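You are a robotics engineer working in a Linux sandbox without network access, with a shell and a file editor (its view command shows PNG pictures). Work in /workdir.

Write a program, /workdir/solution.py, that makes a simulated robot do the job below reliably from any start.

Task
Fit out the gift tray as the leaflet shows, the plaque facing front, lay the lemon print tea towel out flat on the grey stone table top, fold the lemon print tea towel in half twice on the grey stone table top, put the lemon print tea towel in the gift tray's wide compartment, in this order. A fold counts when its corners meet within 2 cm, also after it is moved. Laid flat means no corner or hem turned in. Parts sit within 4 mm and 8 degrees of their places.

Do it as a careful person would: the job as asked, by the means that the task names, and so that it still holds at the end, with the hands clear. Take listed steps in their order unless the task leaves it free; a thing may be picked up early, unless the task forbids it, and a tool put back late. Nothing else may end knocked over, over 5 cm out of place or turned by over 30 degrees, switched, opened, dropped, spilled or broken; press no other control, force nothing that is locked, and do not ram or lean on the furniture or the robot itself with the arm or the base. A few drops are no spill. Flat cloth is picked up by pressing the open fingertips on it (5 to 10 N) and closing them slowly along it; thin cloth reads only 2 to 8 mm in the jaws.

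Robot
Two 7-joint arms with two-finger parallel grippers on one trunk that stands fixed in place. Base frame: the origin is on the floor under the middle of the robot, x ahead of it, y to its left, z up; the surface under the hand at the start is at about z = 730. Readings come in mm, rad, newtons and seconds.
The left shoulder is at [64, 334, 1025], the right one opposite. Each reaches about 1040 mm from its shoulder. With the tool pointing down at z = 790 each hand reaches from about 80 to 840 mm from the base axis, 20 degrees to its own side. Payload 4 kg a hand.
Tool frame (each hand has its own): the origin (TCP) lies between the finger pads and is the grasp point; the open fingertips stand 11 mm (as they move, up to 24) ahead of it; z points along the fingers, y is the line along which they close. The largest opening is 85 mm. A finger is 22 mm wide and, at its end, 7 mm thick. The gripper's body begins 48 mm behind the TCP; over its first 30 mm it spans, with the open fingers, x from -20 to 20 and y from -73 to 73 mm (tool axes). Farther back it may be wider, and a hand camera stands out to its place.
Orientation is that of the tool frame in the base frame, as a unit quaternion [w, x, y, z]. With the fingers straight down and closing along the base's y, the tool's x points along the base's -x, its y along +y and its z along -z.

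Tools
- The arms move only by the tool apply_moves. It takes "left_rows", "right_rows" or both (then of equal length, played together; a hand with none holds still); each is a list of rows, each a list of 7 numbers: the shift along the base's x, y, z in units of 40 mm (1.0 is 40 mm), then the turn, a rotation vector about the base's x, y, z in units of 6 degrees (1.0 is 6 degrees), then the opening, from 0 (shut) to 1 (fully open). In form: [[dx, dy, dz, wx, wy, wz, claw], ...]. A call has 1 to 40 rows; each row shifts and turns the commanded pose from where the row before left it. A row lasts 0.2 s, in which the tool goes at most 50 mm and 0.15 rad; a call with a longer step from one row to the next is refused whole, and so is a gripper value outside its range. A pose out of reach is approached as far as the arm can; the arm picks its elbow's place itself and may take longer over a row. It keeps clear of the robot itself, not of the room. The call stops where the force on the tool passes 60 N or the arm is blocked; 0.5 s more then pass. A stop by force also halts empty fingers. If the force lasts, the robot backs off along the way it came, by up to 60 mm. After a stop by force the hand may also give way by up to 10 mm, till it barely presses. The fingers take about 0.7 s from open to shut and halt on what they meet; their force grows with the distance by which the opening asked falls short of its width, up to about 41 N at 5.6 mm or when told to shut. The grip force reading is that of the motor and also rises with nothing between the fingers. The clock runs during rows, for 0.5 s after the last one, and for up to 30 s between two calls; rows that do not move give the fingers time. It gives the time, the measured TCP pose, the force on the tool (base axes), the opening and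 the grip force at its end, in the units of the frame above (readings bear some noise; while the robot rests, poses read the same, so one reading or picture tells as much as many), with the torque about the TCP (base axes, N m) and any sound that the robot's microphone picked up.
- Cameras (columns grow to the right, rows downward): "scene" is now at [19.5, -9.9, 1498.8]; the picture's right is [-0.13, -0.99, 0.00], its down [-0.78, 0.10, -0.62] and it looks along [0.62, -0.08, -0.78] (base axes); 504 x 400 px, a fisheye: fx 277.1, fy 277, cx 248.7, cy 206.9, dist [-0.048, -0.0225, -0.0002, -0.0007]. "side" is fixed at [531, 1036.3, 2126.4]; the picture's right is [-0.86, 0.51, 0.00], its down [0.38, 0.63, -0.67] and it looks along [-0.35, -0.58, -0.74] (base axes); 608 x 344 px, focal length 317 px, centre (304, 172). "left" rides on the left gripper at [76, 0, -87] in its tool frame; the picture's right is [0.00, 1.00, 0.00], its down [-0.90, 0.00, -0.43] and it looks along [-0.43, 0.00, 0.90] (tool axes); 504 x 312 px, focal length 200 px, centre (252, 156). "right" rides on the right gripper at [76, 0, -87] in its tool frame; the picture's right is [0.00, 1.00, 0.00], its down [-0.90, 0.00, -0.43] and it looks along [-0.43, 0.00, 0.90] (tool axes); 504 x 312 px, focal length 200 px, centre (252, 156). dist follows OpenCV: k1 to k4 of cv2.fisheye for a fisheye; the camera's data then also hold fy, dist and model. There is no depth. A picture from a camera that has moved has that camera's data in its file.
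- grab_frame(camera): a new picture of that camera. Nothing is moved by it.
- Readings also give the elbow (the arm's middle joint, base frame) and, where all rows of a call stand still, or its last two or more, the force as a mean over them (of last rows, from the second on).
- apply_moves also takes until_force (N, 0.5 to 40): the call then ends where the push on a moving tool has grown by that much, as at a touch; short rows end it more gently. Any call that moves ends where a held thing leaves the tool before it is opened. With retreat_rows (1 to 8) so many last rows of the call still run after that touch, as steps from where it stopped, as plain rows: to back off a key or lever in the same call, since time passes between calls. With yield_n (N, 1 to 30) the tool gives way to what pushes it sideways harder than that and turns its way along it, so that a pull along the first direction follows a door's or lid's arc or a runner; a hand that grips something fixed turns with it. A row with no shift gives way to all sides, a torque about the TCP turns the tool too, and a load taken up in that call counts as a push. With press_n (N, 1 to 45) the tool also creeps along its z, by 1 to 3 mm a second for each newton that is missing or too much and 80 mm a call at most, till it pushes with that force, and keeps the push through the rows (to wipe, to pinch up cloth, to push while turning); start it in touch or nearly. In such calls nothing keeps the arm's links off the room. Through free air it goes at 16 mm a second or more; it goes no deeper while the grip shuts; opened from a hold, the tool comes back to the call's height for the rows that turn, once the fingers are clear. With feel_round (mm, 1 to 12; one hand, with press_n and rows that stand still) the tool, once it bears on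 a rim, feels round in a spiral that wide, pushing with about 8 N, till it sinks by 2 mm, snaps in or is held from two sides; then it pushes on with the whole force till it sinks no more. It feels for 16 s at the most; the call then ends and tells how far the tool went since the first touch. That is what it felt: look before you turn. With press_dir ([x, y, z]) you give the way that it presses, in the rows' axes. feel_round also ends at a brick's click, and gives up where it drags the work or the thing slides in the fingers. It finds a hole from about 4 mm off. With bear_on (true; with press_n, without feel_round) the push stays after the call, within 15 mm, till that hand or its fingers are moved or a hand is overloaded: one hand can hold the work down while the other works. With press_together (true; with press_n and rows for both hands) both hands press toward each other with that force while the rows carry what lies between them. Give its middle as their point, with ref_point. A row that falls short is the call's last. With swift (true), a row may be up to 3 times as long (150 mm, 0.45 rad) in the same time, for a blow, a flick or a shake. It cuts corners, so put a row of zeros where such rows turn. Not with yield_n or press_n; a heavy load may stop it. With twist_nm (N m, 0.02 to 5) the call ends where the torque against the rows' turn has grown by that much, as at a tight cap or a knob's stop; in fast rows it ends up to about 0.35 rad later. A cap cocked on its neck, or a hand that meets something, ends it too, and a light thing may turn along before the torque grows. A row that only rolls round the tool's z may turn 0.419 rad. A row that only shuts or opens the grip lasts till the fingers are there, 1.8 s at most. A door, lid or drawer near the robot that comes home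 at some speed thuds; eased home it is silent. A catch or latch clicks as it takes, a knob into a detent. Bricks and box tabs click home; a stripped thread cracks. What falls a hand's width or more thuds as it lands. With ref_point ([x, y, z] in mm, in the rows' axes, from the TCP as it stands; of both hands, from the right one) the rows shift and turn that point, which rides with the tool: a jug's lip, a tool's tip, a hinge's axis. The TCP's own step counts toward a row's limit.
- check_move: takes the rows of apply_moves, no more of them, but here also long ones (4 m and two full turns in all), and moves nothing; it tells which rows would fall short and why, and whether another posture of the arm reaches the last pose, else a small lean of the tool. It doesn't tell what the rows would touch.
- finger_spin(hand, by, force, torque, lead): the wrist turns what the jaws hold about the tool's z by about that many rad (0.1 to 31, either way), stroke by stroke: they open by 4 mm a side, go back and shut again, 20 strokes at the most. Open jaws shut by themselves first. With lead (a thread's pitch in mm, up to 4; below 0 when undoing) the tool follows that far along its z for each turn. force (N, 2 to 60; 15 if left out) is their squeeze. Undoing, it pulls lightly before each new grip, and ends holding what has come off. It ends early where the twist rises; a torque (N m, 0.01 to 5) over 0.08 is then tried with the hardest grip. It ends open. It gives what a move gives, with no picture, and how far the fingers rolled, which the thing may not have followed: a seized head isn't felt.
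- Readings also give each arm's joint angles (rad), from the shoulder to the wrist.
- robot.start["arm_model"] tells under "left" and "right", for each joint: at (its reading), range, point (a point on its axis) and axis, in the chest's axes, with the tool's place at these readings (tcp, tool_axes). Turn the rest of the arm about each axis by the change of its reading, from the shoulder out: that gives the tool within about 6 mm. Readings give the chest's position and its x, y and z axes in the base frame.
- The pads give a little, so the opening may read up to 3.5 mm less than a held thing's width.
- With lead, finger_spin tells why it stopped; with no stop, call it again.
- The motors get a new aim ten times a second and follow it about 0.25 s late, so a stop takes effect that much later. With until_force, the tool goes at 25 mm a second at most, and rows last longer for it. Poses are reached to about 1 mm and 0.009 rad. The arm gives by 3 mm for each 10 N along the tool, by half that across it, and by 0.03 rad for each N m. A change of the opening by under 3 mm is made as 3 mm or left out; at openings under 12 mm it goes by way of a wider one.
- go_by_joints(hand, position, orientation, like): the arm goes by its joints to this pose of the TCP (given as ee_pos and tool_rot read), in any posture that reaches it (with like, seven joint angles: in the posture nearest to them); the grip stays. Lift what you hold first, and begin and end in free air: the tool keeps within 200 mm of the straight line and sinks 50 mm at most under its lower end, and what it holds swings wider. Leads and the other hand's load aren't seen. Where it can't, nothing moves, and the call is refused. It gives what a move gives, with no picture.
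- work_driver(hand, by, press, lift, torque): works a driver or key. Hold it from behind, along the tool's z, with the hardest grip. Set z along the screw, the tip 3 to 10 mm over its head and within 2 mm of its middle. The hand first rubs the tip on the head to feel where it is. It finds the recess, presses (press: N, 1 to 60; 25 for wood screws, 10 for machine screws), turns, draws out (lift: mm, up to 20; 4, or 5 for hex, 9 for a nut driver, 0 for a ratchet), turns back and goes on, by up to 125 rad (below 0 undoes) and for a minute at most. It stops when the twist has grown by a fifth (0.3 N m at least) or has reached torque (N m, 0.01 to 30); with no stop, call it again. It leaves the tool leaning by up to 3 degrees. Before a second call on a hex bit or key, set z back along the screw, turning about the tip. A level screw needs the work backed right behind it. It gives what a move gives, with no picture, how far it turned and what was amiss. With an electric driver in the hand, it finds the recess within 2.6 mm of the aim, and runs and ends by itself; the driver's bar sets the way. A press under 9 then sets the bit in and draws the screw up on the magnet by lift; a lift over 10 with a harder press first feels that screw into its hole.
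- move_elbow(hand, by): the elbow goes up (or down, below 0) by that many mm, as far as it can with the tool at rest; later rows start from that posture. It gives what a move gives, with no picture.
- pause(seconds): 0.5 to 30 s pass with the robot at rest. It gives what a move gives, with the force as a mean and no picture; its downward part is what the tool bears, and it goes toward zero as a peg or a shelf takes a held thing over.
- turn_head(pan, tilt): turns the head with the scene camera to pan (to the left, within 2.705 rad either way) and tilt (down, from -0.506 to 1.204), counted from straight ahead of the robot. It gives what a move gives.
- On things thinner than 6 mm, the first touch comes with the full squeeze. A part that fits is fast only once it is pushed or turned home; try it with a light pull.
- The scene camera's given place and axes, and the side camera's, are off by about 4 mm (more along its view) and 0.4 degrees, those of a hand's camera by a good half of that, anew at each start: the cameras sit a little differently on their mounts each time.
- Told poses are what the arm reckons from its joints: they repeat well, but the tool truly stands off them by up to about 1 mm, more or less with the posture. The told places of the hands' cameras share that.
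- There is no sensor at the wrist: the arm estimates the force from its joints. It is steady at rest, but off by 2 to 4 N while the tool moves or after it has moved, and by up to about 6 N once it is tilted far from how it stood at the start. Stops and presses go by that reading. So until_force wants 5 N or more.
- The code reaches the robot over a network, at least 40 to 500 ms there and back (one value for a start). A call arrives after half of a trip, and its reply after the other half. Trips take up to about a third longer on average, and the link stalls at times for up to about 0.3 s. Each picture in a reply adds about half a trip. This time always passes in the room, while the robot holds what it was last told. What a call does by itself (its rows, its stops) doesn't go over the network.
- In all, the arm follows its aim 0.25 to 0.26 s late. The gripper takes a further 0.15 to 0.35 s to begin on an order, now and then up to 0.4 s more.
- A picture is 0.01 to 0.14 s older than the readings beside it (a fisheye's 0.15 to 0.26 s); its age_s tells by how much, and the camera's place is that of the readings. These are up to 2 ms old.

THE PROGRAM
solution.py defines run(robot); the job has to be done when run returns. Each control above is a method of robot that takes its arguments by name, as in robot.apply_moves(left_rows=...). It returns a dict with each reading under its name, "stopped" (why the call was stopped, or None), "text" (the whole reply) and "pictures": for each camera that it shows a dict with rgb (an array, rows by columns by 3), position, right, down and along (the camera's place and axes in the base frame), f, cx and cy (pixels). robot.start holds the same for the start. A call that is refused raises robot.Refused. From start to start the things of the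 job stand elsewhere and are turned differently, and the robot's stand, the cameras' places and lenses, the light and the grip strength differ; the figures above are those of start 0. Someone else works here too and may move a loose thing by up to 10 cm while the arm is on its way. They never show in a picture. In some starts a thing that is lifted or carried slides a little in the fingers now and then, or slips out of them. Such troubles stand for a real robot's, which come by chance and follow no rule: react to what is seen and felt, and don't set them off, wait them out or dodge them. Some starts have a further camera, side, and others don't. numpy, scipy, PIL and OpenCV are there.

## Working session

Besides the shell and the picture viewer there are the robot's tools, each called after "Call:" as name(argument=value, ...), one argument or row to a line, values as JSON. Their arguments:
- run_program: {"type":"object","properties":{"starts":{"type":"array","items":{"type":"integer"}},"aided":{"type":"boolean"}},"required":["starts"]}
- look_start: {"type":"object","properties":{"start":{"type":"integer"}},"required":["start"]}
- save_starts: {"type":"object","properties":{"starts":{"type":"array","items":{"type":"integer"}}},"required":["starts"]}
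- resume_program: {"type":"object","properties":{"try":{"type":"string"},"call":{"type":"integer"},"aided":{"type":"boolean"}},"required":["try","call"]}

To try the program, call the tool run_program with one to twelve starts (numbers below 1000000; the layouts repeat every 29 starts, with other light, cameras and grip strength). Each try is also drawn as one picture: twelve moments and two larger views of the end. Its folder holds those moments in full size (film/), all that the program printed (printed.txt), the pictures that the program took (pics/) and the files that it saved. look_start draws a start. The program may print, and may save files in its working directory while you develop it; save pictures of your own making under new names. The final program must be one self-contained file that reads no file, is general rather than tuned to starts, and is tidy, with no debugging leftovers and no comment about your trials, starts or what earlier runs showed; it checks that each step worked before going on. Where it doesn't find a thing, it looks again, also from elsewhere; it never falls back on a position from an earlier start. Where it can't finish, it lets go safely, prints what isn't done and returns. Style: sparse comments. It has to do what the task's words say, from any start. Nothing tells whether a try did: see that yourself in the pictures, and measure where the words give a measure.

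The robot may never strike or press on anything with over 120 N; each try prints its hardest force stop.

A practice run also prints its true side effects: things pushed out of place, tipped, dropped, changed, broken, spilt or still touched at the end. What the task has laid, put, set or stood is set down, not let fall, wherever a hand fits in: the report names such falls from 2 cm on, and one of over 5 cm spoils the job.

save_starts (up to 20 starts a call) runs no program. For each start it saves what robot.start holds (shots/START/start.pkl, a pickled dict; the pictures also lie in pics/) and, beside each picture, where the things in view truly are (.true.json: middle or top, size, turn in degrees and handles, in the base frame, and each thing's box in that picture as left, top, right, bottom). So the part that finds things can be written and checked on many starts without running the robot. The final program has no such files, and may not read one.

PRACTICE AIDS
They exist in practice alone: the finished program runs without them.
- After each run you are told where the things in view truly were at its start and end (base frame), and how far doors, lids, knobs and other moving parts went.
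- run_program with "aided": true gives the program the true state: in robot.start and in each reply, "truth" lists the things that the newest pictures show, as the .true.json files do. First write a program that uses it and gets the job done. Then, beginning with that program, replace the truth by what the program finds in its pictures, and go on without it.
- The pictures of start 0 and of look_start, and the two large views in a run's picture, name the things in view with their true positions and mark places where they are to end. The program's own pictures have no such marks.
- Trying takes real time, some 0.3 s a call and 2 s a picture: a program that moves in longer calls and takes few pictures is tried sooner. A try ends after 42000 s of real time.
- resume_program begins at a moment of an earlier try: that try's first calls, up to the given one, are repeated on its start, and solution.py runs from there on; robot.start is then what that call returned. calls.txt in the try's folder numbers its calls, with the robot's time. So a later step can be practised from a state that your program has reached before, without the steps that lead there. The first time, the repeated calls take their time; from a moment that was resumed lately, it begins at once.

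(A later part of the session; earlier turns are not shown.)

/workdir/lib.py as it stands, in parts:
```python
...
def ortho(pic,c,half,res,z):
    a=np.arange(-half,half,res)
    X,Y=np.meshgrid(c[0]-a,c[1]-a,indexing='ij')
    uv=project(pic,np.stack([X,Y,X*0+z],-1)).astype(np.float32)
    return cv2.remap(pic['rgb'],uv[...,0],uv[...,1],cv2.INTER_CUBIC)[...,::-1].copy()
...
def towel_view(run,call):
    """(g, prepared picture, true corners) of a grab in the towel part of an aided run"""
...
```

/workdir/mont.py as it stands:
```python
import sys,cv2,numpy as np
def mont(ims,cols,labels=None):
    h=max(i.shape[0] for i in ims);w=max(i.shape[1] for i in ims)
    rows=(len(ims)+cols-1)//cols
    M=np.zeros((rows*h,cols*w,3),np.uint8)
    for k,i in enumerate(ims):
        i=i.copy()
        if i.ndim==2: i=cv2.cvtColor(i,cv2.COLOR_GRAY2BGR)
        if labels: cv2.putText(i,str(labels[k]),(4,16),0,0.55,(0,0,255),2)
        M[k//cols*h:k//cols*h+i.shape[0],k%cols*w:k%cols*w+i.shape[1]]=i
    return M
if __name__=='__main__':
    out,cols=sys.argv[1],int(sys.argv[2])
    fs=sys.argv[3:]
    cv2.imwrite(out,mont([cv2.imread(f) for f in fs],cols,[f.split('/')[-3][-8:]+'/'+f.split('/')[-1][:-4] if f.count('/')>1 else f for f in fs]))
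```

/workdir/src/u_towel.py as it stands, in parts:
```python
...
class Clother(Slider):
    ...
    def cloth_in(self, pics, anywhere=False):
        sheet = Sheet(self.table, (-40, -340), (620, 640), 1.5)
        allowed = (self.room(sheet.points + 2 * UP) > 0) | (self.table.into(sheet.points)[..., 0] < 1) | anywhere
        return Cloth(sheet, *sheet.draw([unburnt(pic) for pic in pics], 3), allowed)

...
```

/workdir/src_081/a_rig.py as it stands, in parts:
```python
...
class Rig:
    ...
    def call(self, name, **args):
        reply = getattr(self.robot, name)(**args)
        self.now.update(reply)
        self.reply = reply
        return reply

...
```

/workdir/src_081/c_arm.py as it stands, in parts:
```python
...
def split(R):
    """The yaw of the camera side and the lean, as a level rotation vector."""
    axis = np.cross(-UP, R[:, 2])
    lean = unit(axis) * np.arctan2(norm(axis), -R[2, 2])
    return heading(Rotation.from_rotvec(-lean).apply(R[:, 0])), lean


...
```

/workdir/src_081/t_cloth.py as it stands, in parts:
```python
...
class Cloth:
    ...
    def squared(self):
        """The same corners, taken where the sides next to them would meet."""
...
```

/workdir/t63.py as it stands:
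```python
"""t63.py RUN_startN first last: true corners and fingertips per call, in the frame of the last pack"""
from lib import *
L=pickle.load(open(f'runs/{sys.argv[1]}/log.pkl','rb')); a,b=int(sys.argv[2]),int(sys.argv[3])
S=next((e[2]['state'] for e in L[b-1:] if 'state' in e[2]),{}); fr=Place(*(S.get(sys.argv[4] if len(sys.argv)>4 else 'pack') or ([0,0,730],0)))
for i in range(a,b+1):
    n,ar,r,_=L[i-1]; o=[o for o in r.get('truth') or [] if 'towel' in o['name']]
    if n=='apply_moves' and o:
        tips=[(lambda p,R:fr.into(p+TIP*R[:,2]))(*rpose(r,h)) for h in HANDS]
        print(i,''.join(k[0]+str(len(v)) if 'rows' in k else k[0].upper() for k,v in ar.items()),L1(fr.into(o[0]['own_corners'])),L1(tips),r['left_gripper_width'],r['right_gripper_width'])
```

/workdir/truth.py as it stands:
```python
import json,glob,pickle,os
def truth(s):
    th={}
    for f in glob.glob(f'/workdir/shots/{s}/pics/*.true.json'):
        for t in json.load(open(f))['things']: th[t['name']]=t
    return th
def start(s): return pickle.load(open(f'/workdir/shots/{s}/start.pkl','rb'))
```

View /workdir/v/b.png

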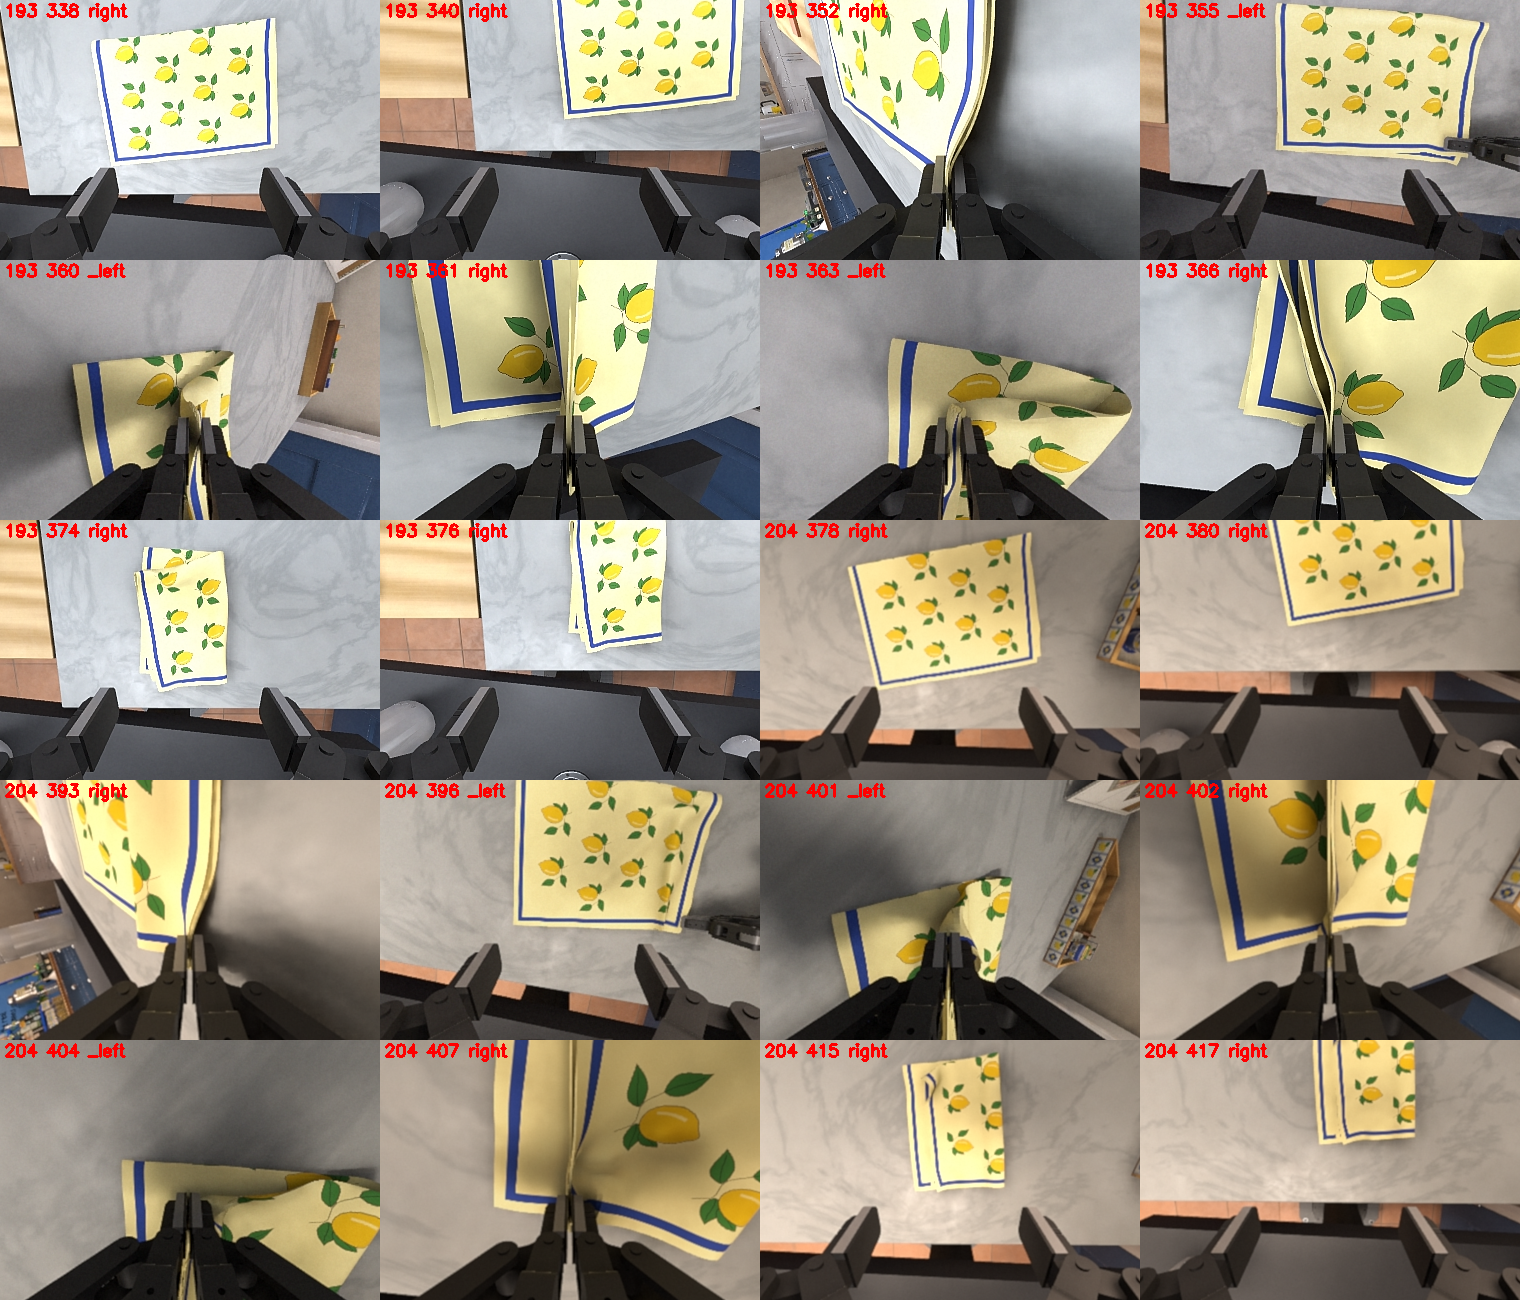

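```bash
cd /workdir && python3 - <<'E'
import pickle,numpy as np
L=pickle.load(open('runs/082_start193/log.pkl','rb'))
print(L[230][3], [k for k in L[230][2] if k!='truth'][:6])
t0=None
for i in range(222,292):
    n,a,r,x=L[i]; t=r.get('time')
    rows=max([len(v) for k,v in a.items() if 'rows' in k]+[0])
    print(i+1,n[:5],''.join(k[0] for k in a if 'rows' in k),rows or '',''.join(k[0].upper() for k in a if k in('press_n','until_force')),'%.1f'%(t-t0) if t and t0 else '',np.round(x,0),end=' | ')
    t0=t or t0
E
python3 t63.py 082_start193 345 368
```

```text
4.323942184448242 ['stopped', 'text', 'time', 'left_ee_pos', 'left_tool_rot', 'left_contact_force']
223 apply lr 2   19.0 | 224 apply lr 4  1.6 4.0 | 225 apply lr 3  1.4 3.0 | 226 apply l 31  6.9 13.0 | 227 apply r 8  2.2 5.0 | 228 apply r 1  0.9 1.0 | 229 apply r 3  1.2 2.0 | 230 grab_     1.0 | 231 apply r 6  2.7 4.0 | 232 grab_     1.0 | 233 apply r 11  3.7 5.0 | 234 move_    1.4 3.0 | 235 grab_     1.0 | 236 apply r 8  3.8 7.0 | 237 move_    1.0 2.0 | 238 apply l 12  3.0 6.0 | 239 move_    1.0 2.0 | 240 apply rl 5  1.6 3.0 | 241 apply r 1 U 2.2 10.0 | 242 apply l 1 U 2.0 13.0 | 243 apply rl 15 P 8.9 79.0 | 244 apply lr 11  3.0 26.0 | 245 apply lr 2 U 1.2 9.0 | 246 apply lr 40  8.6 73.0 | 247 apply lr 17  4.2 36.0 | 248 apply lr 2  3.0 27.0 | 249 apply lr 4  1.4 7.0 | 250 apply l 16  3.8 7.0 | 251 apply r 18  4.3 8.0 | 252 apply r 1  0.8 2.0 | 253 apply r 3  1.2 3.0 | 254 grab_     1.0 | 255 apply r 6  2.6 5.0 | 256 grab_     1.0 | 257 apply r 15  4.6 8.0 | 258 move_    1.4 4.0 | 259 move_    0.9 3.0 | 260 apply l 14  3.5 9.0 | 261 move_    1.0 2.0 | 262 move_    1.0 2.0 | 263 apply rl 5  1.8 4.0 | 264 apply r 1 U 2.1 7.0 | 265 apply l 1 U 1.8 13.0 | 266 apply lr 9 P 2.4 19.0 | 267 apply lr 3  1.4 6.0 | 268 apply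 lr 3  1.2 3.0 | 269 apply l 15  3.7 8.0 | 270 apply r 15  3.6 4.0 | 271 grab_     5.0 | 272 apply r 7  2.9 5.0 | 273 grab_     1.0 | 274 apply r 18  5.2 9.0 | 275 apply l 14  3.5 5.0 | 276 move_    1.2 3.0 | 277 move_    0.9 2.0 | 278 apply rl 5  1.6 4.0 | 279 apply r 1 U 1.9 5.0 | 280 apply l 1 U 1.8 10.0 | 281 apply lr 5 P 1.9 14.0 | 282 apply lr 3  1.2 5.0 | 283 apply lr 3  1.2 2.0 | 284 apply l 15  3.7 6.0 | 285 apply l 1  0.9 2.0 | 286 apply l 3  1.2 3.0 | 287 apply r 15  3.7 8.0 | 288 grab_     1.0 | 289 apply r 7  2.8 6.0 | 290 move_    1.2 3.0 | 291 grab_     1.0 | 292 apply r 12  4.3 5.0 | 345 l17PP [[-84,-111,1],[-91,-113,6],[224,-113,2],[229,-104,2]] [[198,62,4],[242,10,53]] 6.7 68.5
346 l5 [[-85,-110,1],[-89,-113,6],[228,-111,4],[227,-109,2]] [[180,41,56],[242,10,53]] 3.2 68.5
347 r9 [[-85,-110,1],[-89,-113,6],[228,-111,4],[227,-109,2]] [[180,41,56],[168,13,25]] 3.2 68.5
348 r8l8 [[-85,-110,1],[-89,-113,6],[229,-106,4],[226,-111,4]] [[194,57,7],[183,10,18]] 3.2 36.0
349 l1U [[-85,-110,1],[-89,-113,6],[229,-106,4],[226,-111,4]] [[194,58,7],[183,10,18]] 3.2 36.0
350 r10 [[-85,-110,1],[-89,-113,6],[221,-109,28],[209,-126,21]] [[193,57,7],[188,-89,18]] 3.2 32.8
351 r8 [[-85,-110,1],[-88,-113,6],[221,-108,29],[214,-126,17]] [[193,57,7],[197,-89,8]] 3.2 2.9
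353 l11 [[-85,-109,2],[-80,-108,6],[221,-108,29],[215,-125,17]] [[193,118,56],[197,-89,8]] 30.4 2.9
354 l20 [[-85,-109,2],[-80,-108,6],[222,-108,29],[215,-125,17]] [[8,-71,202],[197,-89,8]] 85.1 2.9
356 l10 [[-85,-109,2],[-80,-108,6],[221,-108,29],[215,-125,17]] [[219,70,32],[197,-89,8]] 48.3 2.9
357 l1U [[-85,-109,2],[-80,-108,6],[222,-108,30],[215,-125,17]] [[220,70,4],[197,-89,8]] 48.3 2.9
358 l14PP [[-85,-105,2],[-80,-104,6],[222,-108,30],[215,-125,17]] [[201,71,5],[197,-89,8]] 7.7 2.9
359 l19r19 [[-96,-103,2],[-90,-103,7],[-32,-119,75],[-26,-141,67]] [[-18,68,43],[-18,-104,49]] 6.7 2.9
362 l8r8 [[-120,-101,2],[-113,-102,13],[-58,-128,38],[-53,-149,31]] [[-26,51,13],[-59,-110,11]] 7.7 2.9
364 l3 [[-120,-100,1],[-112,-101,17],[-58,-128,38],[-53,-149,31]] [[-17,48,4],[-59,-110,11]] 38.4 2.9
365 l7 [[-119,-102,4],[-115,-104,9],[-58,-128,38],[-52,-149,31]] [[-75,57,53],[-59,-110,11]] 38.4 2.9
367 r3 [[-107,-112,2],[-102,-112,6],[-57,-122,39],[-60,-144,38]] [[-75,57,53],[-49,-110,7]] 38.4 25.6
368 r7 [[-107,-112,2],[-103,-112,4],[-85,-130,1],[-75,-152,1]] [[-75,57,53],[-108,-102,57]] 38.4 25.6
```

```bash
cd /workdir && cat lib.py | sed -n 1,80p; cat src/t_cloth.py
```

```text
import glob,json,pickle,os,sys
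exec(''.join(open(f).read() for f in sorted(glob.glob('/workdir/src/[a-y]_*.py'))))
from mont import mont
from truth import truth,start
def loadpic(f):
    p=json.load(open(f[:-4]+'.json'))
    p={k:(np.array(v,float) if isinstance(v,list) else v) for k,v in p.items()}
    p['rgb']=cv2.imread(f)[...,::-1].copy()
    return p
def lastrun(k=-1): return sorted(glob.glob('/workdir/runs/*'),key=lambda f:int(os.path.basename(f).split('_')[0]))[k]
def ortho(pic,c,half,res,z):
    a=np.arange(-half,half,res)
    X,Y=np.meshgrid(c[0]-a,c[1]-a,indexing='ij')
    uv=project(pic,np.stack([X,Y,X*0+z],-1)).astype(np.float32)
    return cv2.remap(pic['rgb'],uv[...,0],uv[...,1],cv2.INTER_CUBIC)[...,::-1].copy()
def tbl(s):
    T=truth(s%29)['grey stone table top']; y=T['yaw']-90; return Place(at(T['top'],730)-400*direction(y),y)
def rpose(r,h):
    w,x,y,z=r[h+'_tool_rot']; return np.array(r[h+'_ee_pos']),Rotation.from_quat([x,y,z,w]).as_matrix()
class Still:
    def __init__(s,st): s.start=st
def replay(run,cls,s=None):
    """yields (g, camera, prepared picture, log entry) for each grab_frame of a run"""
    s=int(run.split('start')[1]) if s is None else s; g=cls(Still(start(s%29))); L=pickle.load(open(f'/workdir/runs/{run}/log.pkl','rb'))
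    fs=[f for f in sorted(glob.glob(f'/workdir/runs/{run}/pics/*.png')) if not os.path.basename(f).startswith('000')]; k=0; out=[]
    for e in L:
        g.now.update(e[2])
        if e[0]=='grab_frame':
            if k<len(fs): out.append((e[1]['camera'],fs[k],dict(g.now),e))
            k+=1
    return g,out
def prep(g,o): g.now=o[2]; return g.prepared(o[0],loadpic(o[1]))
def err(a,b): return np.r_[b.into(a.origin)[:2],wrap(a.yaw-b.yaw)].round(1).tolist() if a is not None else None
def plc(o): return Place(at(o['centre'],730),o['yaw'])
NAMES={'divider':'tray divider','plaque':'gift plaque','candle':'citrus candle','green cup':'green gift cup','yellow cup':'yellow gift cup','blue cup':'blue gift cup'}
def tagged(run,cls=None):
    """(g, tag, prepared picture getter, truth) for the right camera's pictures of an aided tray run"""
    s=int(run.split('start')[1]); g,F=replay(run,cls or Finder); g.set_table(tbl(s)); L=pickle.load(open(f'/workdir/runs/{run}/log.pkl','rb'))
    g.mount=next((e[2]['mount'] for e in L if 'mount' in e[2]),np.zeros(6)); T=dict(truth(s%29))
    for o in F:
        T.update({t['name']:t for t in o[3][2].get('truth',[])})
        if o[0]!='right': continue
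        g.set_tray(plc(T['wooden gift tray'])); g.set_board(plc(T['cup board']))
        if 'right' not in g.grey: prep(g,o)
        yield g,o[3][2].get('tag',('',)),(lambda o=o:remounted(prep(g,o),g.mount)),dict(T)
L1=lambda v,n=0:str(np.round(np.nan_to_num(v,posinf=99),n).astype(int if n==0 else float).tolist()).replace(' ','')
def towel_view(run,call):
    """(g, prepared picture, true corners) of a grab in the towel part of an aided run"""
    s=int(run.split('start')[1].split('_')[0]); Lg=pickle.load(open(f'/workdir/runs/{run}/log.pkl','rb'))
    fs=[f for f in sorted(glob.glob(f'/workdir/runs/{run}/pics/*.png')) if not os.path.basename(f).startswith('000')]
    idx=[i+1 for i,e in enumerate(Lg) if e[0]=='grab_frame']; fs=fs[-len(idx):]; g=Packer(Still(start(s%29)))
    for e in Lg[:call]: g.now.update(e[2])
    e=Lg[call-1]; S=e[2]['state']; g.set_table(Place(*S['table'])); g.set_tray(Place(*S['tray'])); g.set_board(Place(*S['board'])); g.leaflet=Place(*S['leaflet'])
    g.solids["leaflet"]=[easel(g.leaflet,(-215,-104,-50),(215,96,270),26)]; g.mount=np.array(S['mount'],float); g.grey={k:np.array(v) for k,v in S['grey'].items()}; g.pack=S.get('pack') and Place(*S['pack'])
    t=[o for o in e[2].get('truth') or [] if 'towel' in o['name']]
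    return g,g.prepared(e[1]['camera'],loadpic(fs[idx.index(call)])),np.array(t[0]['own_corners']) if t else None


LONG, SHORT = 450.0, 314.0
STITCH, STRIPE, INSET, FLAP = 3.0, 14.0, 17.0, 53.0


def left_of(d):
    return np.cross(UP, d)


def unburnt(pic):
    """The picture with what is too bright for the camera counted as very bright."""
    colour = pic["colour"].copy()
    burnt = pic["rgb"][..., :2].min(-1) >= 249
    colour[burnt] *= np.maximum(1.35 / colour[burnt, :1], 1)
    return dict(pic, colour=colour)


def cloth_mask(colour, usable, step):
    """The towel and its stripe. Where glare takes the cream away, cloth is what is lighter than the table nearby."""
    light, yellow, red = tints(colour, 0.7)
    cream = opened((yellow > 0.13) & (red < 0.045) & (light > 0.3) & usable, 1)
    lemon = opened((yellow > 0.45) & (red < 0.03 + 0.08 * yellow) & usable, 1)
    bare = (usable & ~near(cream | (yellow < -0.16), 35 / step) & (light > 0.6)).astype(np.float32)
    ground = cv2.GaussianBlur(colour[..., 0] * bare, (0, 0), 25 / step) + 1e-4
    ground /= cv2.GaussianBlur(bare, (0, 0), 25 / step) + 1e-4
    bright = (colour[..., 0] > 1.13 * np.maximum(ground, 1)) & usable
    around = cv2.morphologyEx(colour[..., 0], cv2.MORPH_CLOSE, disc(9 / step))
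    stripe = (yellow < 0.03) & (colour[..., 0] < 0.72 * around) & closed(cream | bright, 9 / step)
    stripe |= (yellow < -0.2) & usable & near(cream | bright, 7 / step)
    glare = bright & (near(stripe, 11 / step) | near(lemon, 24 / step) | (yellow > 0.045) & near(lemon, 75 / step))
    parts = [b for b in blobs(closed(cream | stripe | lemon | glare, 2)) if (b & lemon).sum() > 300 / step ** 2]
    if not parts:
        raise Trouble("the towel is not in view")
    mask = opened(ndimage.binary_fill_holes(parts[0]), 2)
    return mask, stripe & mask


def outline_of(sheet, mask):
    """Evenly spaced points round a mask, with the mask to their left."""
    rim = max(cv2.findContours(mask.astype(np.uint8), cv2.RETR_EXTERNAL, cv2.CHAIN_APPROX_NONE)[0], key=len)
    line = sheet.point(ndimage.gaussian_filter1d(rim[:, 0, ::-1].astype(float), 1.5, axis=0, mode="wrap"))
    if np.cross(line, np.roll(line, -1, 0))[:, 2].sum() < 0:
        line = line[::-1]
    line = np.vstack([line, line[:1]])
    arc = np.r_[0, np.cumsum(np.linalg.norm(np.diff(line, axis=0), axis=1))]
    return np.stack([np.interp(np.arange(0, arc[-1], STITCH), arc, line[:, i]) for i in range(3)], 1)


class Nook:
    """A point of the outline with the ways onward and back from it; true for a corner of the towel itself."""

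    def __init__(self, index, tip, onward, back, true):
        self.index, self.tip, self.onward, self.back, self.true = index, tip, onward, back, true
        self.inward = unit(onward + back + 0.2 * left_of(onward - back))


class Line:
    """Two points to hang the towel from, left and right as seen toward its nearer end, with the flap between them and that end."""

    def __init__(self, left, right, flap, cost):
        self.ends, self.flap, self.cost = (left, right), flap, cost
        wide = norm(left - right) > SHORT + 10
        self.width, self.length = (LONG, SHORT) if wide else (SHORT, LONG)


class Cloth:
    """The towel as it shows from above: its outline, where that is a hem with its blue stripe, and its corners."""

    def __init__(self, sheet, colour, seen, allowed):
        self.sheet, self.colour, self.seen = sheet, colour, seen
        self.mask, self.stripe = cloth_mask(colour, seen & allowed, sheet.step)
        self.area = self.mask.sum() * sheet.step ** 2
        self.middle = sheet.points[self.mask].mean(0)
        self.depth = cv2.distanceTransform(self.mask.astype(np.uint8), cv2.DIST_L2, 5) * sheet.step
        self.outline = outline_of(sheet, self.mask)
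        way = unit(self.shifted(4) - self.shifted(-4))
        inside = self.outline + np.arange(5, 22, 1.5)[:, None, None] * left_of(way)
        striped = sheet.sample(self.stripe, inside).max(0) > 0.4
        self.hemmed = ndimage.uniform_filter1d(striped.astype(float), 11, mode="wrap") > 0.55
        a, b = unit(self.outline - self.shifted(-13)), unit(self.shifted(13) - self.outline)
        self.bend = np.degrees(np.arctan2(np.cross(a, b)[:, 2], (a * b).sum(1)))
        peaks = (self.bend > 52) & (self.bend == ndimage.maximum_filter1d(self.bend, 41, mode="wrap"))
        self.tips = [self.nook_at(k) for k in np.flatnonzero(peaks)]
        self.corners = [nook for nook in self.tips if nook.true]

    def shifted(self, count):
        return np.roll(self.outline, -count, 0)

    def nook_at(self, k):
        n, runs = len(self.outline), (np.arange(3, 24), -np.arange(3, 24))
        ways = [unit(self.outline[(k + run[15:]) % n].mean(0) - self.outline[(k + run[:5]) % n].mean(0)) for run in runs]
        true = min(self.hemmed[(k + run) % n].mean() for run in runs) > 0.7
        return Nook(k, self.outline[k], *ways, bool(true))

    def hem_lines(self):
        """For each end of the towel, the line nearest to it that joins two straight hems, if there is one."""
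        spots = np.flatnonzero(ndimage.minimum_filter1d(self.hemmed, 19, mode="wrap") & (abs(self.bend) < 16))
        if not len(spots):
            return
        points, ways = self.outline[spots], unit(self.shifted(10) - self.shifted(-10))[spots]
        along, across = (np.einsum("knx,kx->kn", self.outline - points[:, None], axis) for axis in (ways, left_of(ways)))
        ahead, behind = ((sense * along * (across < 45)).max(1) for sense in (1, -1))
        chords, forward = points - points[:, None], unit(ways[:, None] - ways)
        skew = abs((unit(chords) * forward).sum(-1))
        fits = (ways @ ways.T < -0.85) & ((chords * left_of(forward)).sum(-1) > 220) & (skew < 0.2)
        fits &= (np.minimum(ahead[:, None], behind) >= FLAP) & (np.maximum(ahead[:, None], behind) < 0.36 * (ahead + behind))
        while fits.any():
            i, j = np.unravel_index(np.where(fits, ahead[:, None] + behind + 100 * skew, np.inf).argmin(), fits.shape)
            end = np.roll(self.hemmed, -spots[i])[:(spots[j] - spots[i]) % len(self.outline)]
            sharp = sum(norm(corner.tip - points[k]) < 80 and self.blunt(corner) < 10 for corner in self.corners for k in (i, j))
            flap = max(ahead[i], behind[j])
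            yield Line(*(points[k] + INSET * left_of(ways[k]) for k in (j, i)), flap, flap / 20 - 2 * sharp - 3 * end.mean())
            fits &= forward @ forward[i, j] < 0.7

    def tip_lines(self, opening):
        """Lines between two outermost points; good ones are long, have little cloth ahead and hems behind them."""
        n, run = len(self.outline), np.arange(5, 40)
        for j, i in {tuple(int(np.argmax(self.outline @ direction(yaw + off))) for off in (50, -50)) for yaw in range(0, 360, 15)}:
            left, right = self.outline[[j, i]]
            forward = left_of(unit(right - left))
            worth = min(norm(left - right), SHORT) - max(norm(left - right) - LONG, 0) * 3 - 2 * ((self.outline - left) @ forward).max()
            worth += 90 * (self.hemmed[(j + run) % n].mean() + self.hemmed[i - run].mean())
            worth += 60 * sum(norm(corner.tip - tip) < 25 for corner in self.corners for tip in (left, right))
            yield Line(*(self.room_for(tip, forward, opening) for tip in (left, right)), 0, 20 - worth / 40)

    def room_for(self, tip, way, opening):
        """The point nearest to a tip at which both open fingertips stand on the cloth."""
        grid = np.stack(np.meshgrid(np.arange(-90, 91, 2.0), np.arange(-90, 91, 2.0), [0.0]), -1).reshape(-1, 3)
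        feet = np.array([s * (opening / 2 + 6) * way + t * 9 * left_of(way) for s in (-1, 1) for t in (-1, 1)])
        depth = self.sheet.sample(self.depth, tip + grid[:, None] + feet).min(1)
        return tip + grid[np.argmin(np.linalg.norm(grid, axis=1) + 1000 * (depth < 2))]

    def box(self):
        """The least rectangle round the outline: its frame, with y the axis nearer to the base's y, and its size."""
        middle, size, angle = cv2.minAreaRect(self.outline[:, :2].astype(np.float32))
        quarters = int(round(angle / 90))
        return Place(at(middle, self.middle[2]), angle - 90 * quarters), np.roll(size, quarters)

    def quad(self):
        """The four outermost points: near right, far right, far left, near left."""
        flat = self.box()[0].into(self.outline)
        return self.outline[np.argmax(flat[:, :2] @ np.array([[-1, 1, 1, -1], [-1, -1, 1, 1]]), 0)]

    def squared(self):
        """The same corners, taken where the sides next to them would meet."""
        quad, corners = self.quad(), []
        for corner, before, after in zip(quad, np.roll(quad, 1, 0), np.roll(quad, -1, 0)):
            ways = unit([before - corner, after - corner])
            normals = np.array([left_of(way) for way in ways])[:, :2]
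            points = np.array([self.rim(corner + 32 * way, inward)[:2] for way, inward in zip(ways, ways[::-1])])
            corners.append(at(np.linalg.pinv(normals) @ (normals * points).sum(1), corner[2]))
        return np.array(corners)

    def rim(self, point, inward):
        """Where the line through a point close to the outline crosses it."""
        line = self.outline - point
        close = (abs(line @ left_of(inward)) < 9) & (abs(line @ inward) < 60)
        return point + inward * (np.median(line[close] @ inward) if close.any() else 0)

    def outermost(self, point, way, radius):
        """The point of the outline round this one that lies farthest this way."""
        close = self.outline[np.linalg.norm(self.outline - point, axis=1) < radius]
        best = max(close, key=lambda p: p @ way, default=point)
        return best if norm(best - point) < radius - 2 * STITCH else point

    def across(self, a, b, inset):
        """On the line through two points close to the outline, the two that lie this far within it."""
        return np.array([self.rim(p, unit(q - p)) + inset * unit(q - p) for p, q in ((a, b), (b, a))])

    def recess(self, k):
        """How far the corner of the top layer, known by its stripe, stays behind this one of the four outermost."""
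        corner, after, _, before = np.roll(self.squared(), -k, 0)
        ways, depths, offsets = unit([before - corner, after - corner]), np.arange(5, 62.0), []
        for way, inward in zip(ways, ways[::-1]):
            share = self.sheet.sample(self.stripe, corner + depths[:, None, None] * inward + np.arange(36, 68.0)[:, None] * way).mean(1)
            offsets.append(max(depths[share > 0.45], default=np.inf) - STRIPE)
        return 1.4 * np.array(offsets)

    def blunt(self, corner):
        """How far a corner stays behind the point where its two hems would meet."""
        n = len(self.outline)
        a, b = (self.outline[(corner.index + run) % n].mean(0) for run in (np.arange(8, 24), -np.arange(8, 24)))
        normals = np.array([left_of(corner.onward), left_of(corner.back)])[:, :2]
        meet = np.linalg.lstsq(normals, [normals[0] @ a[:2], normals[1] @ b[:2]], rcond=None)[0]
        return float((corner.tip[:2] - meet) @ corner.inward[:2])

    def sharp(self, corner):
        return corner.tip - self.blunt(corner) * corner.inward

    def is_open(self):
        return len(self.corners) == 4 and self.hemmed.mean() > 0.9 and self.area > 0.6 * LONG * SHORT

    def gathers(self):
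        """For an open towel: by how much its most gathered side is short, and two points between which to pull that out."""
        tips = np.array([self.sharp(corner) for corner in self.corners])
        sides = np.linalg.norm(np.roll(tips, -1, 0) - tips, axis=1)
        short = np.maximum(np.roll([LONG, SHORT] * 2, int(sides[1::2].sum() > sides[::2].sum())) - sides, 1)
        k = short.argmax()
        a, b, c, d = np.roll(tips, -k, 0)
        share = max(short[k - 2] / (short[k] + short[k - 2]), 0.1)
        return short[k], self.across(a + share * (d - a), b + share * (c - b), 10)

    def is_oblong(self, size, slack):
        corners = self.squared()
        sides = np.linalg.norm(np.roll(corners, -1, 0) - corners, axis=1)
        return abs(sides - np.tile(size, 2)).max() < slack and abs(self.area / self.box()[1].prod() - 1) < 0.14

    def lies_flat(self, slack, blunt):
        return self.is_open() and self.hemmed.mean() > 0.98 and max(map(self.blunt, self.corners)) < blunt and self.gathers()[0] < slack
```

```bash
cd /workdir && cat > t70.py <<'E'
"""t70.py RUN start:call... : top view with outline, squared corners, true corners"""
from lib import *
ims=[];labs=[]
for a in sys.argv[2:]:
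    s,c=a.split(':'); run=f'{sys.argv[1]}_start{s}'
    V=[towel_view(run,int(k)) for k in c.split('+')]; g,pic,C=V[-1]
    cl=g.cloth_in([v[1] for v in V]); m=cl.middle; half=215;res=1.0
    im=ortho(V[0][1],m,half,res,733)
    px=lambda p:(int((m[1]-p[1])/res+half/res),int((m[0]-p[0])/res+half/res))
    for p in cl.outline: cv2.circle(im,px(p),1,(0,0,255),-1)
    for p in cl.squared(): cv2.circle(im,px(p),4,(0,160,0),2)
    for p in C: cv2.circle(im,px(p),3,(255,0,255),1)
    ims.append(im);labs.append(a)
cv2.imwrite('v/b.png',mont(ims,min(4,len(ims)),labs))
E
python3 t70.py 082 193:355 193:360 193:361 204:396 194:362+364 201:389+391 203:337+339 201:473+475 2>&1 | tail -n 3; python3 t63.py 082_start204 383 395;  python3 t63.py 082_start194 346 362; grep grab runs/082_start201/calls.txt | awk '$1>385{printf $1" "}'; echo;  grep grab runs/082_start203/calls.txt | awk '$1>330&&$1<345{printf $1" "}';echo; grep grab runs/082_start194/calls.txt | awk '$1>340&&$1<370{printf $1" "}'
```

```text
    e=Lg[call-1]; S=e[2]['state']; g.set_table(Place(*S['table'])); g.set_tray(Place(*S['tray'])); g.set_board(Place(*S['board'])); g.leaflet=Place(*S['leaflet'])
                    ~~~~^^^^^^^^^
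KeyError: 'state'
383 l18 [[-130,166,2],[-127,154,1],[-121,-156,1],[-132,-147,1]] [[71,-133,25],[-3,-177,53]] 60.8 68.4
385 l1U [[-130,166,2],[-127,154,1],[-121,-156,1],[-132,-147,1]] [[71,-133,-2],[-4,-177,53]] 60.8 68.4
386 l17PP [[-112,157,2],[-110,146,1],[-114,-164,1],[-115,-159,3]] [[48,-134,3],[-4,-177,53]] 3.6 68.4
387 l5 [[-112,157,2],[-110,146,1],[-115,-163,1],[-110,-159,3]] [[29,-117,57],[-4,-177,53]] 3.6 68.4
388 r9 [[-112,157,2],[-110,146,1],[-109,-166,1],[-106,-158,3]] [[29,-117,57],[1,-104,24]] 3.6 68.4
389 r8l8 [[-113,156,2],[-110,145,1],[-103,-156,1],[-102,-150,3]] [[45,-130,8],[-3,-118,18]] 3.6 36.4
390 l1U [[-112,155,2],[-110,145,1],[-102,-155,1],[-101,-149,3]] [[45,-130,8],[-3,-118,18]] 3.6 36.0
391 r10 [[-112,155,2],[-110,145,1],[-125,-125,1],[-122,-127,5]] [[44,-129,8],[-102,-121,17]] 3.6 32.8
392 r8 [[-112,155,2],[-110,145,1],[-124,-127,5],[-122,-128,8]] [[44,-129,8],[-103,-130,8]] 3.6 2.5
394 l11 [[-111,153,2],[-110,145,1],[-124,-127,5],[-122,-128,8]] [[104,-131,57],[-103,-130,8]] 30.2 2.5
395 l19 [[-111,153,2],[-110,145,1],[-124,-127,5],[-122,-128,8]] [[-77,58,203],[-103,-130,8]] 85.0 2.5
346 l19 [[-131,163,3],[-125,157,1],[-120,-155,5],[-132,-152,7]] [[73,-135,27],[0,-178,57]] 61.2 68.5
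347 l1U [[-131,163,3],[-125,157,1],[-120,-155,5],[-132,-152,7]] [[73,-135,-2],[0,-178,57]] 61.2 68.5
348 l17PP [[-117,154,3],[-114,148,1],[-112,-163,5],[-115,-163,7]] [[51,-136,3],[0,-178,57]] 3.6 68.5
349 l5 [[-117,154,3],[-114,148,1],[-113,-163,6],[-114,-164,8]] [[31,-118,56],[0,-178,57]] 3.6 68.5
350 r9 [[-117,154,3],[-114,148,1],[-113,-163,5],[-113,-163,8]] [[31,-118,56],[5,-104,29]] 3.6 68.5
351 r8l8 [[-117,154,3],[-113,149,1],[-116,-162,6],[-115,-162,10]] [[48,-132,8],[0,-119,20]] 3.6 36.4
352 l1U [[-117,154,3],[-113,149,1],[-116,-162,6],[-115,-162,9]] [[48,-132,8],[1,-119,20]] 3.6 36.4
353 r11 [[-113,155,3],[-110,151,1],[-139,-150,15],[-117,-151,29]] [[46,-132,7],[-100,-122,19]] 3.6 33.2
354 r8 [[-114,155,3],[-110,151,1],[-138,-152,14],[-116,-153,26]] [[46,-132,8],[-101,-133,8]] 3.6 2.8
356 l11 [[-113,154,3],[-110,151,1],[-138,-152,14],[-116,-153,26]] [[106,-132,58],[-101,-133,8]] 30.4 2.8
357 l20 [[-113,154,3],[-110,151,1],[-138,-152,14],[-116,-153,26]] [[-77,55,203],[-101,-133,8]] 85.3 2.8
359 r8 [[-113,154,3],[-110,151,1],[-136,-157,7],[-118,-164,2]] [[-77,55,203],[-101,-180,61]] 85.3 25.6
360 l13 [[-113,154,3],[-110,151,1],[-136,-157,7],[-118,-164,2]] [[159,394,300],[-101,-180,61]] 85.3 25.6
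361 r14 [[-113,154,3],[-110,151,1],[-136,-157,7],[-118,-164,2]] [[159,394,300],[-59,16,253]] 85.3 85.3
389 391 394 408 410 419 421 430 432 436 439 446 449 452 455 471 475 487 490 495 496 498 501 509 512 529 
339 342 
341 343 355 358 362 364 367 369 
```

View /workdir/v/b.png

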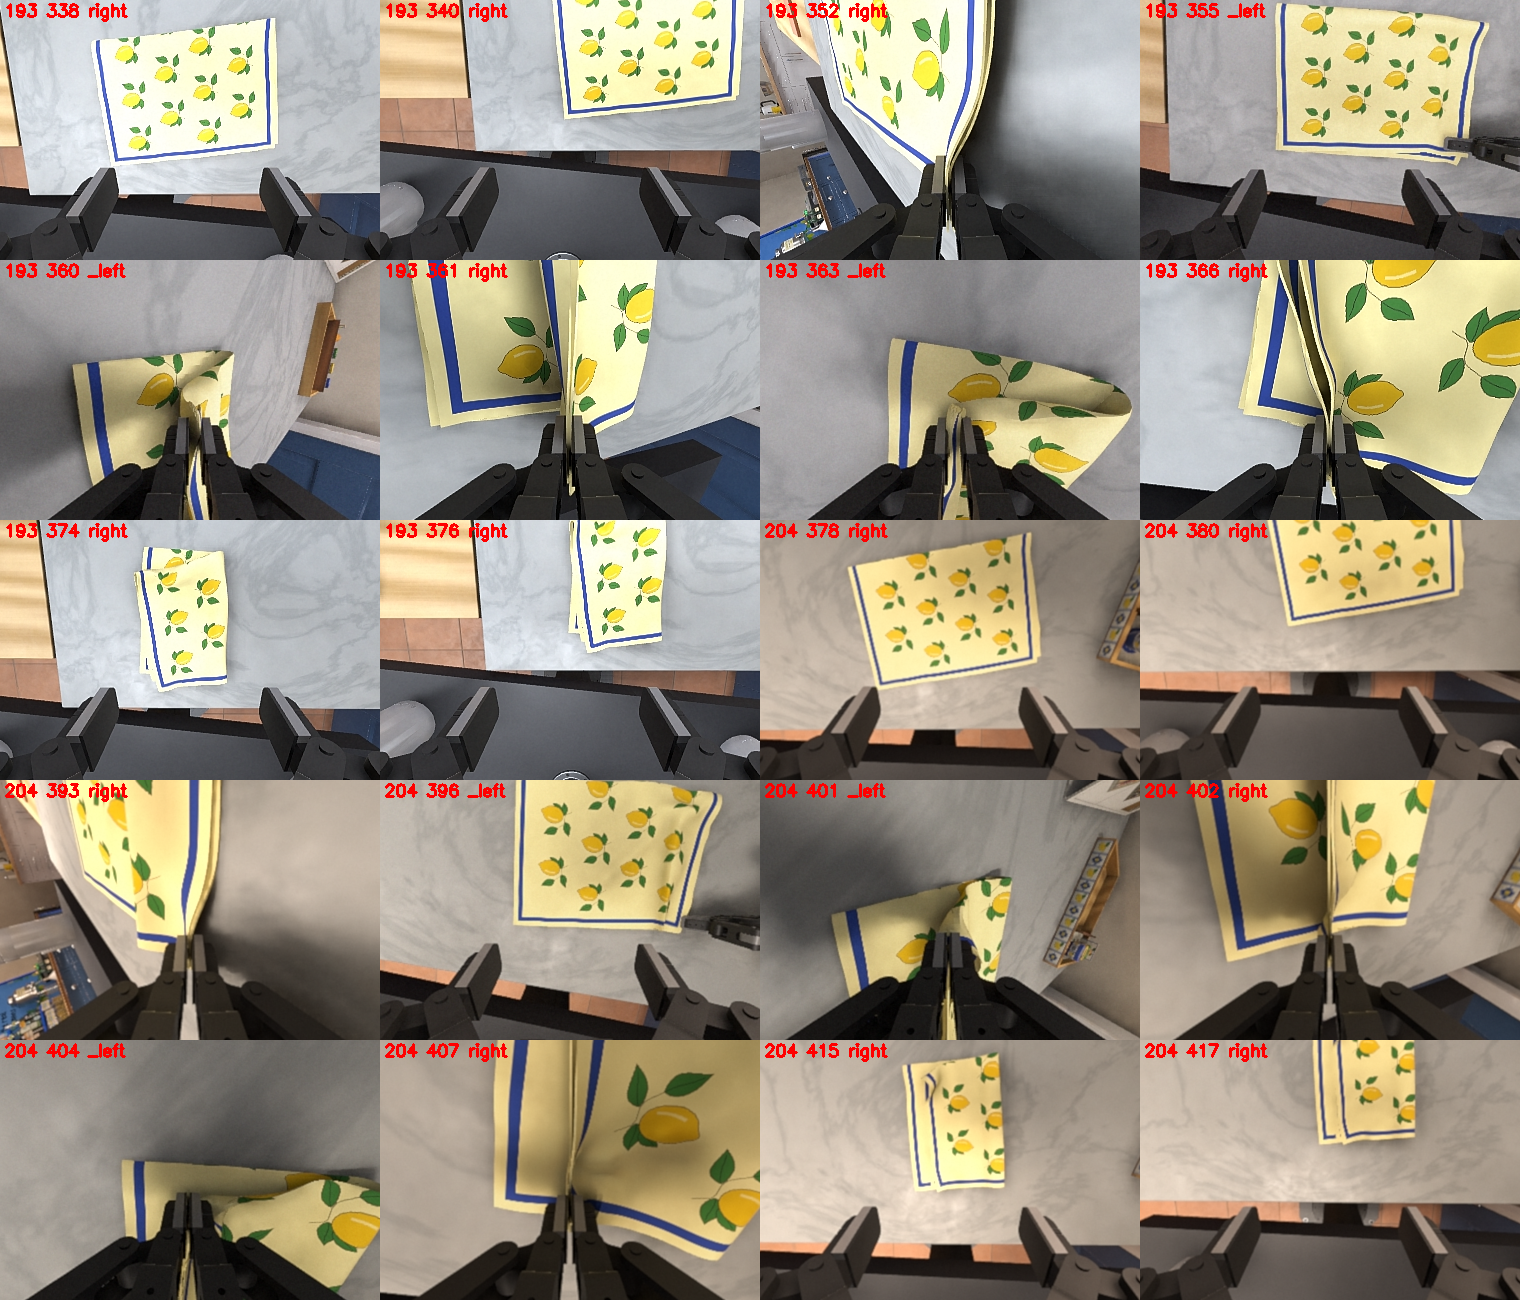

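```bash
cd /workdir && sed -i 's/half=215;res=1.0/half=215;res=1.15/' t70.py && python3 t70.py 082 193:355 193:361 194:358 204:396 194:362+364 201:389+391 203:339 201:475 2>&1 | tail -n 3
```

```text
(no output)
```

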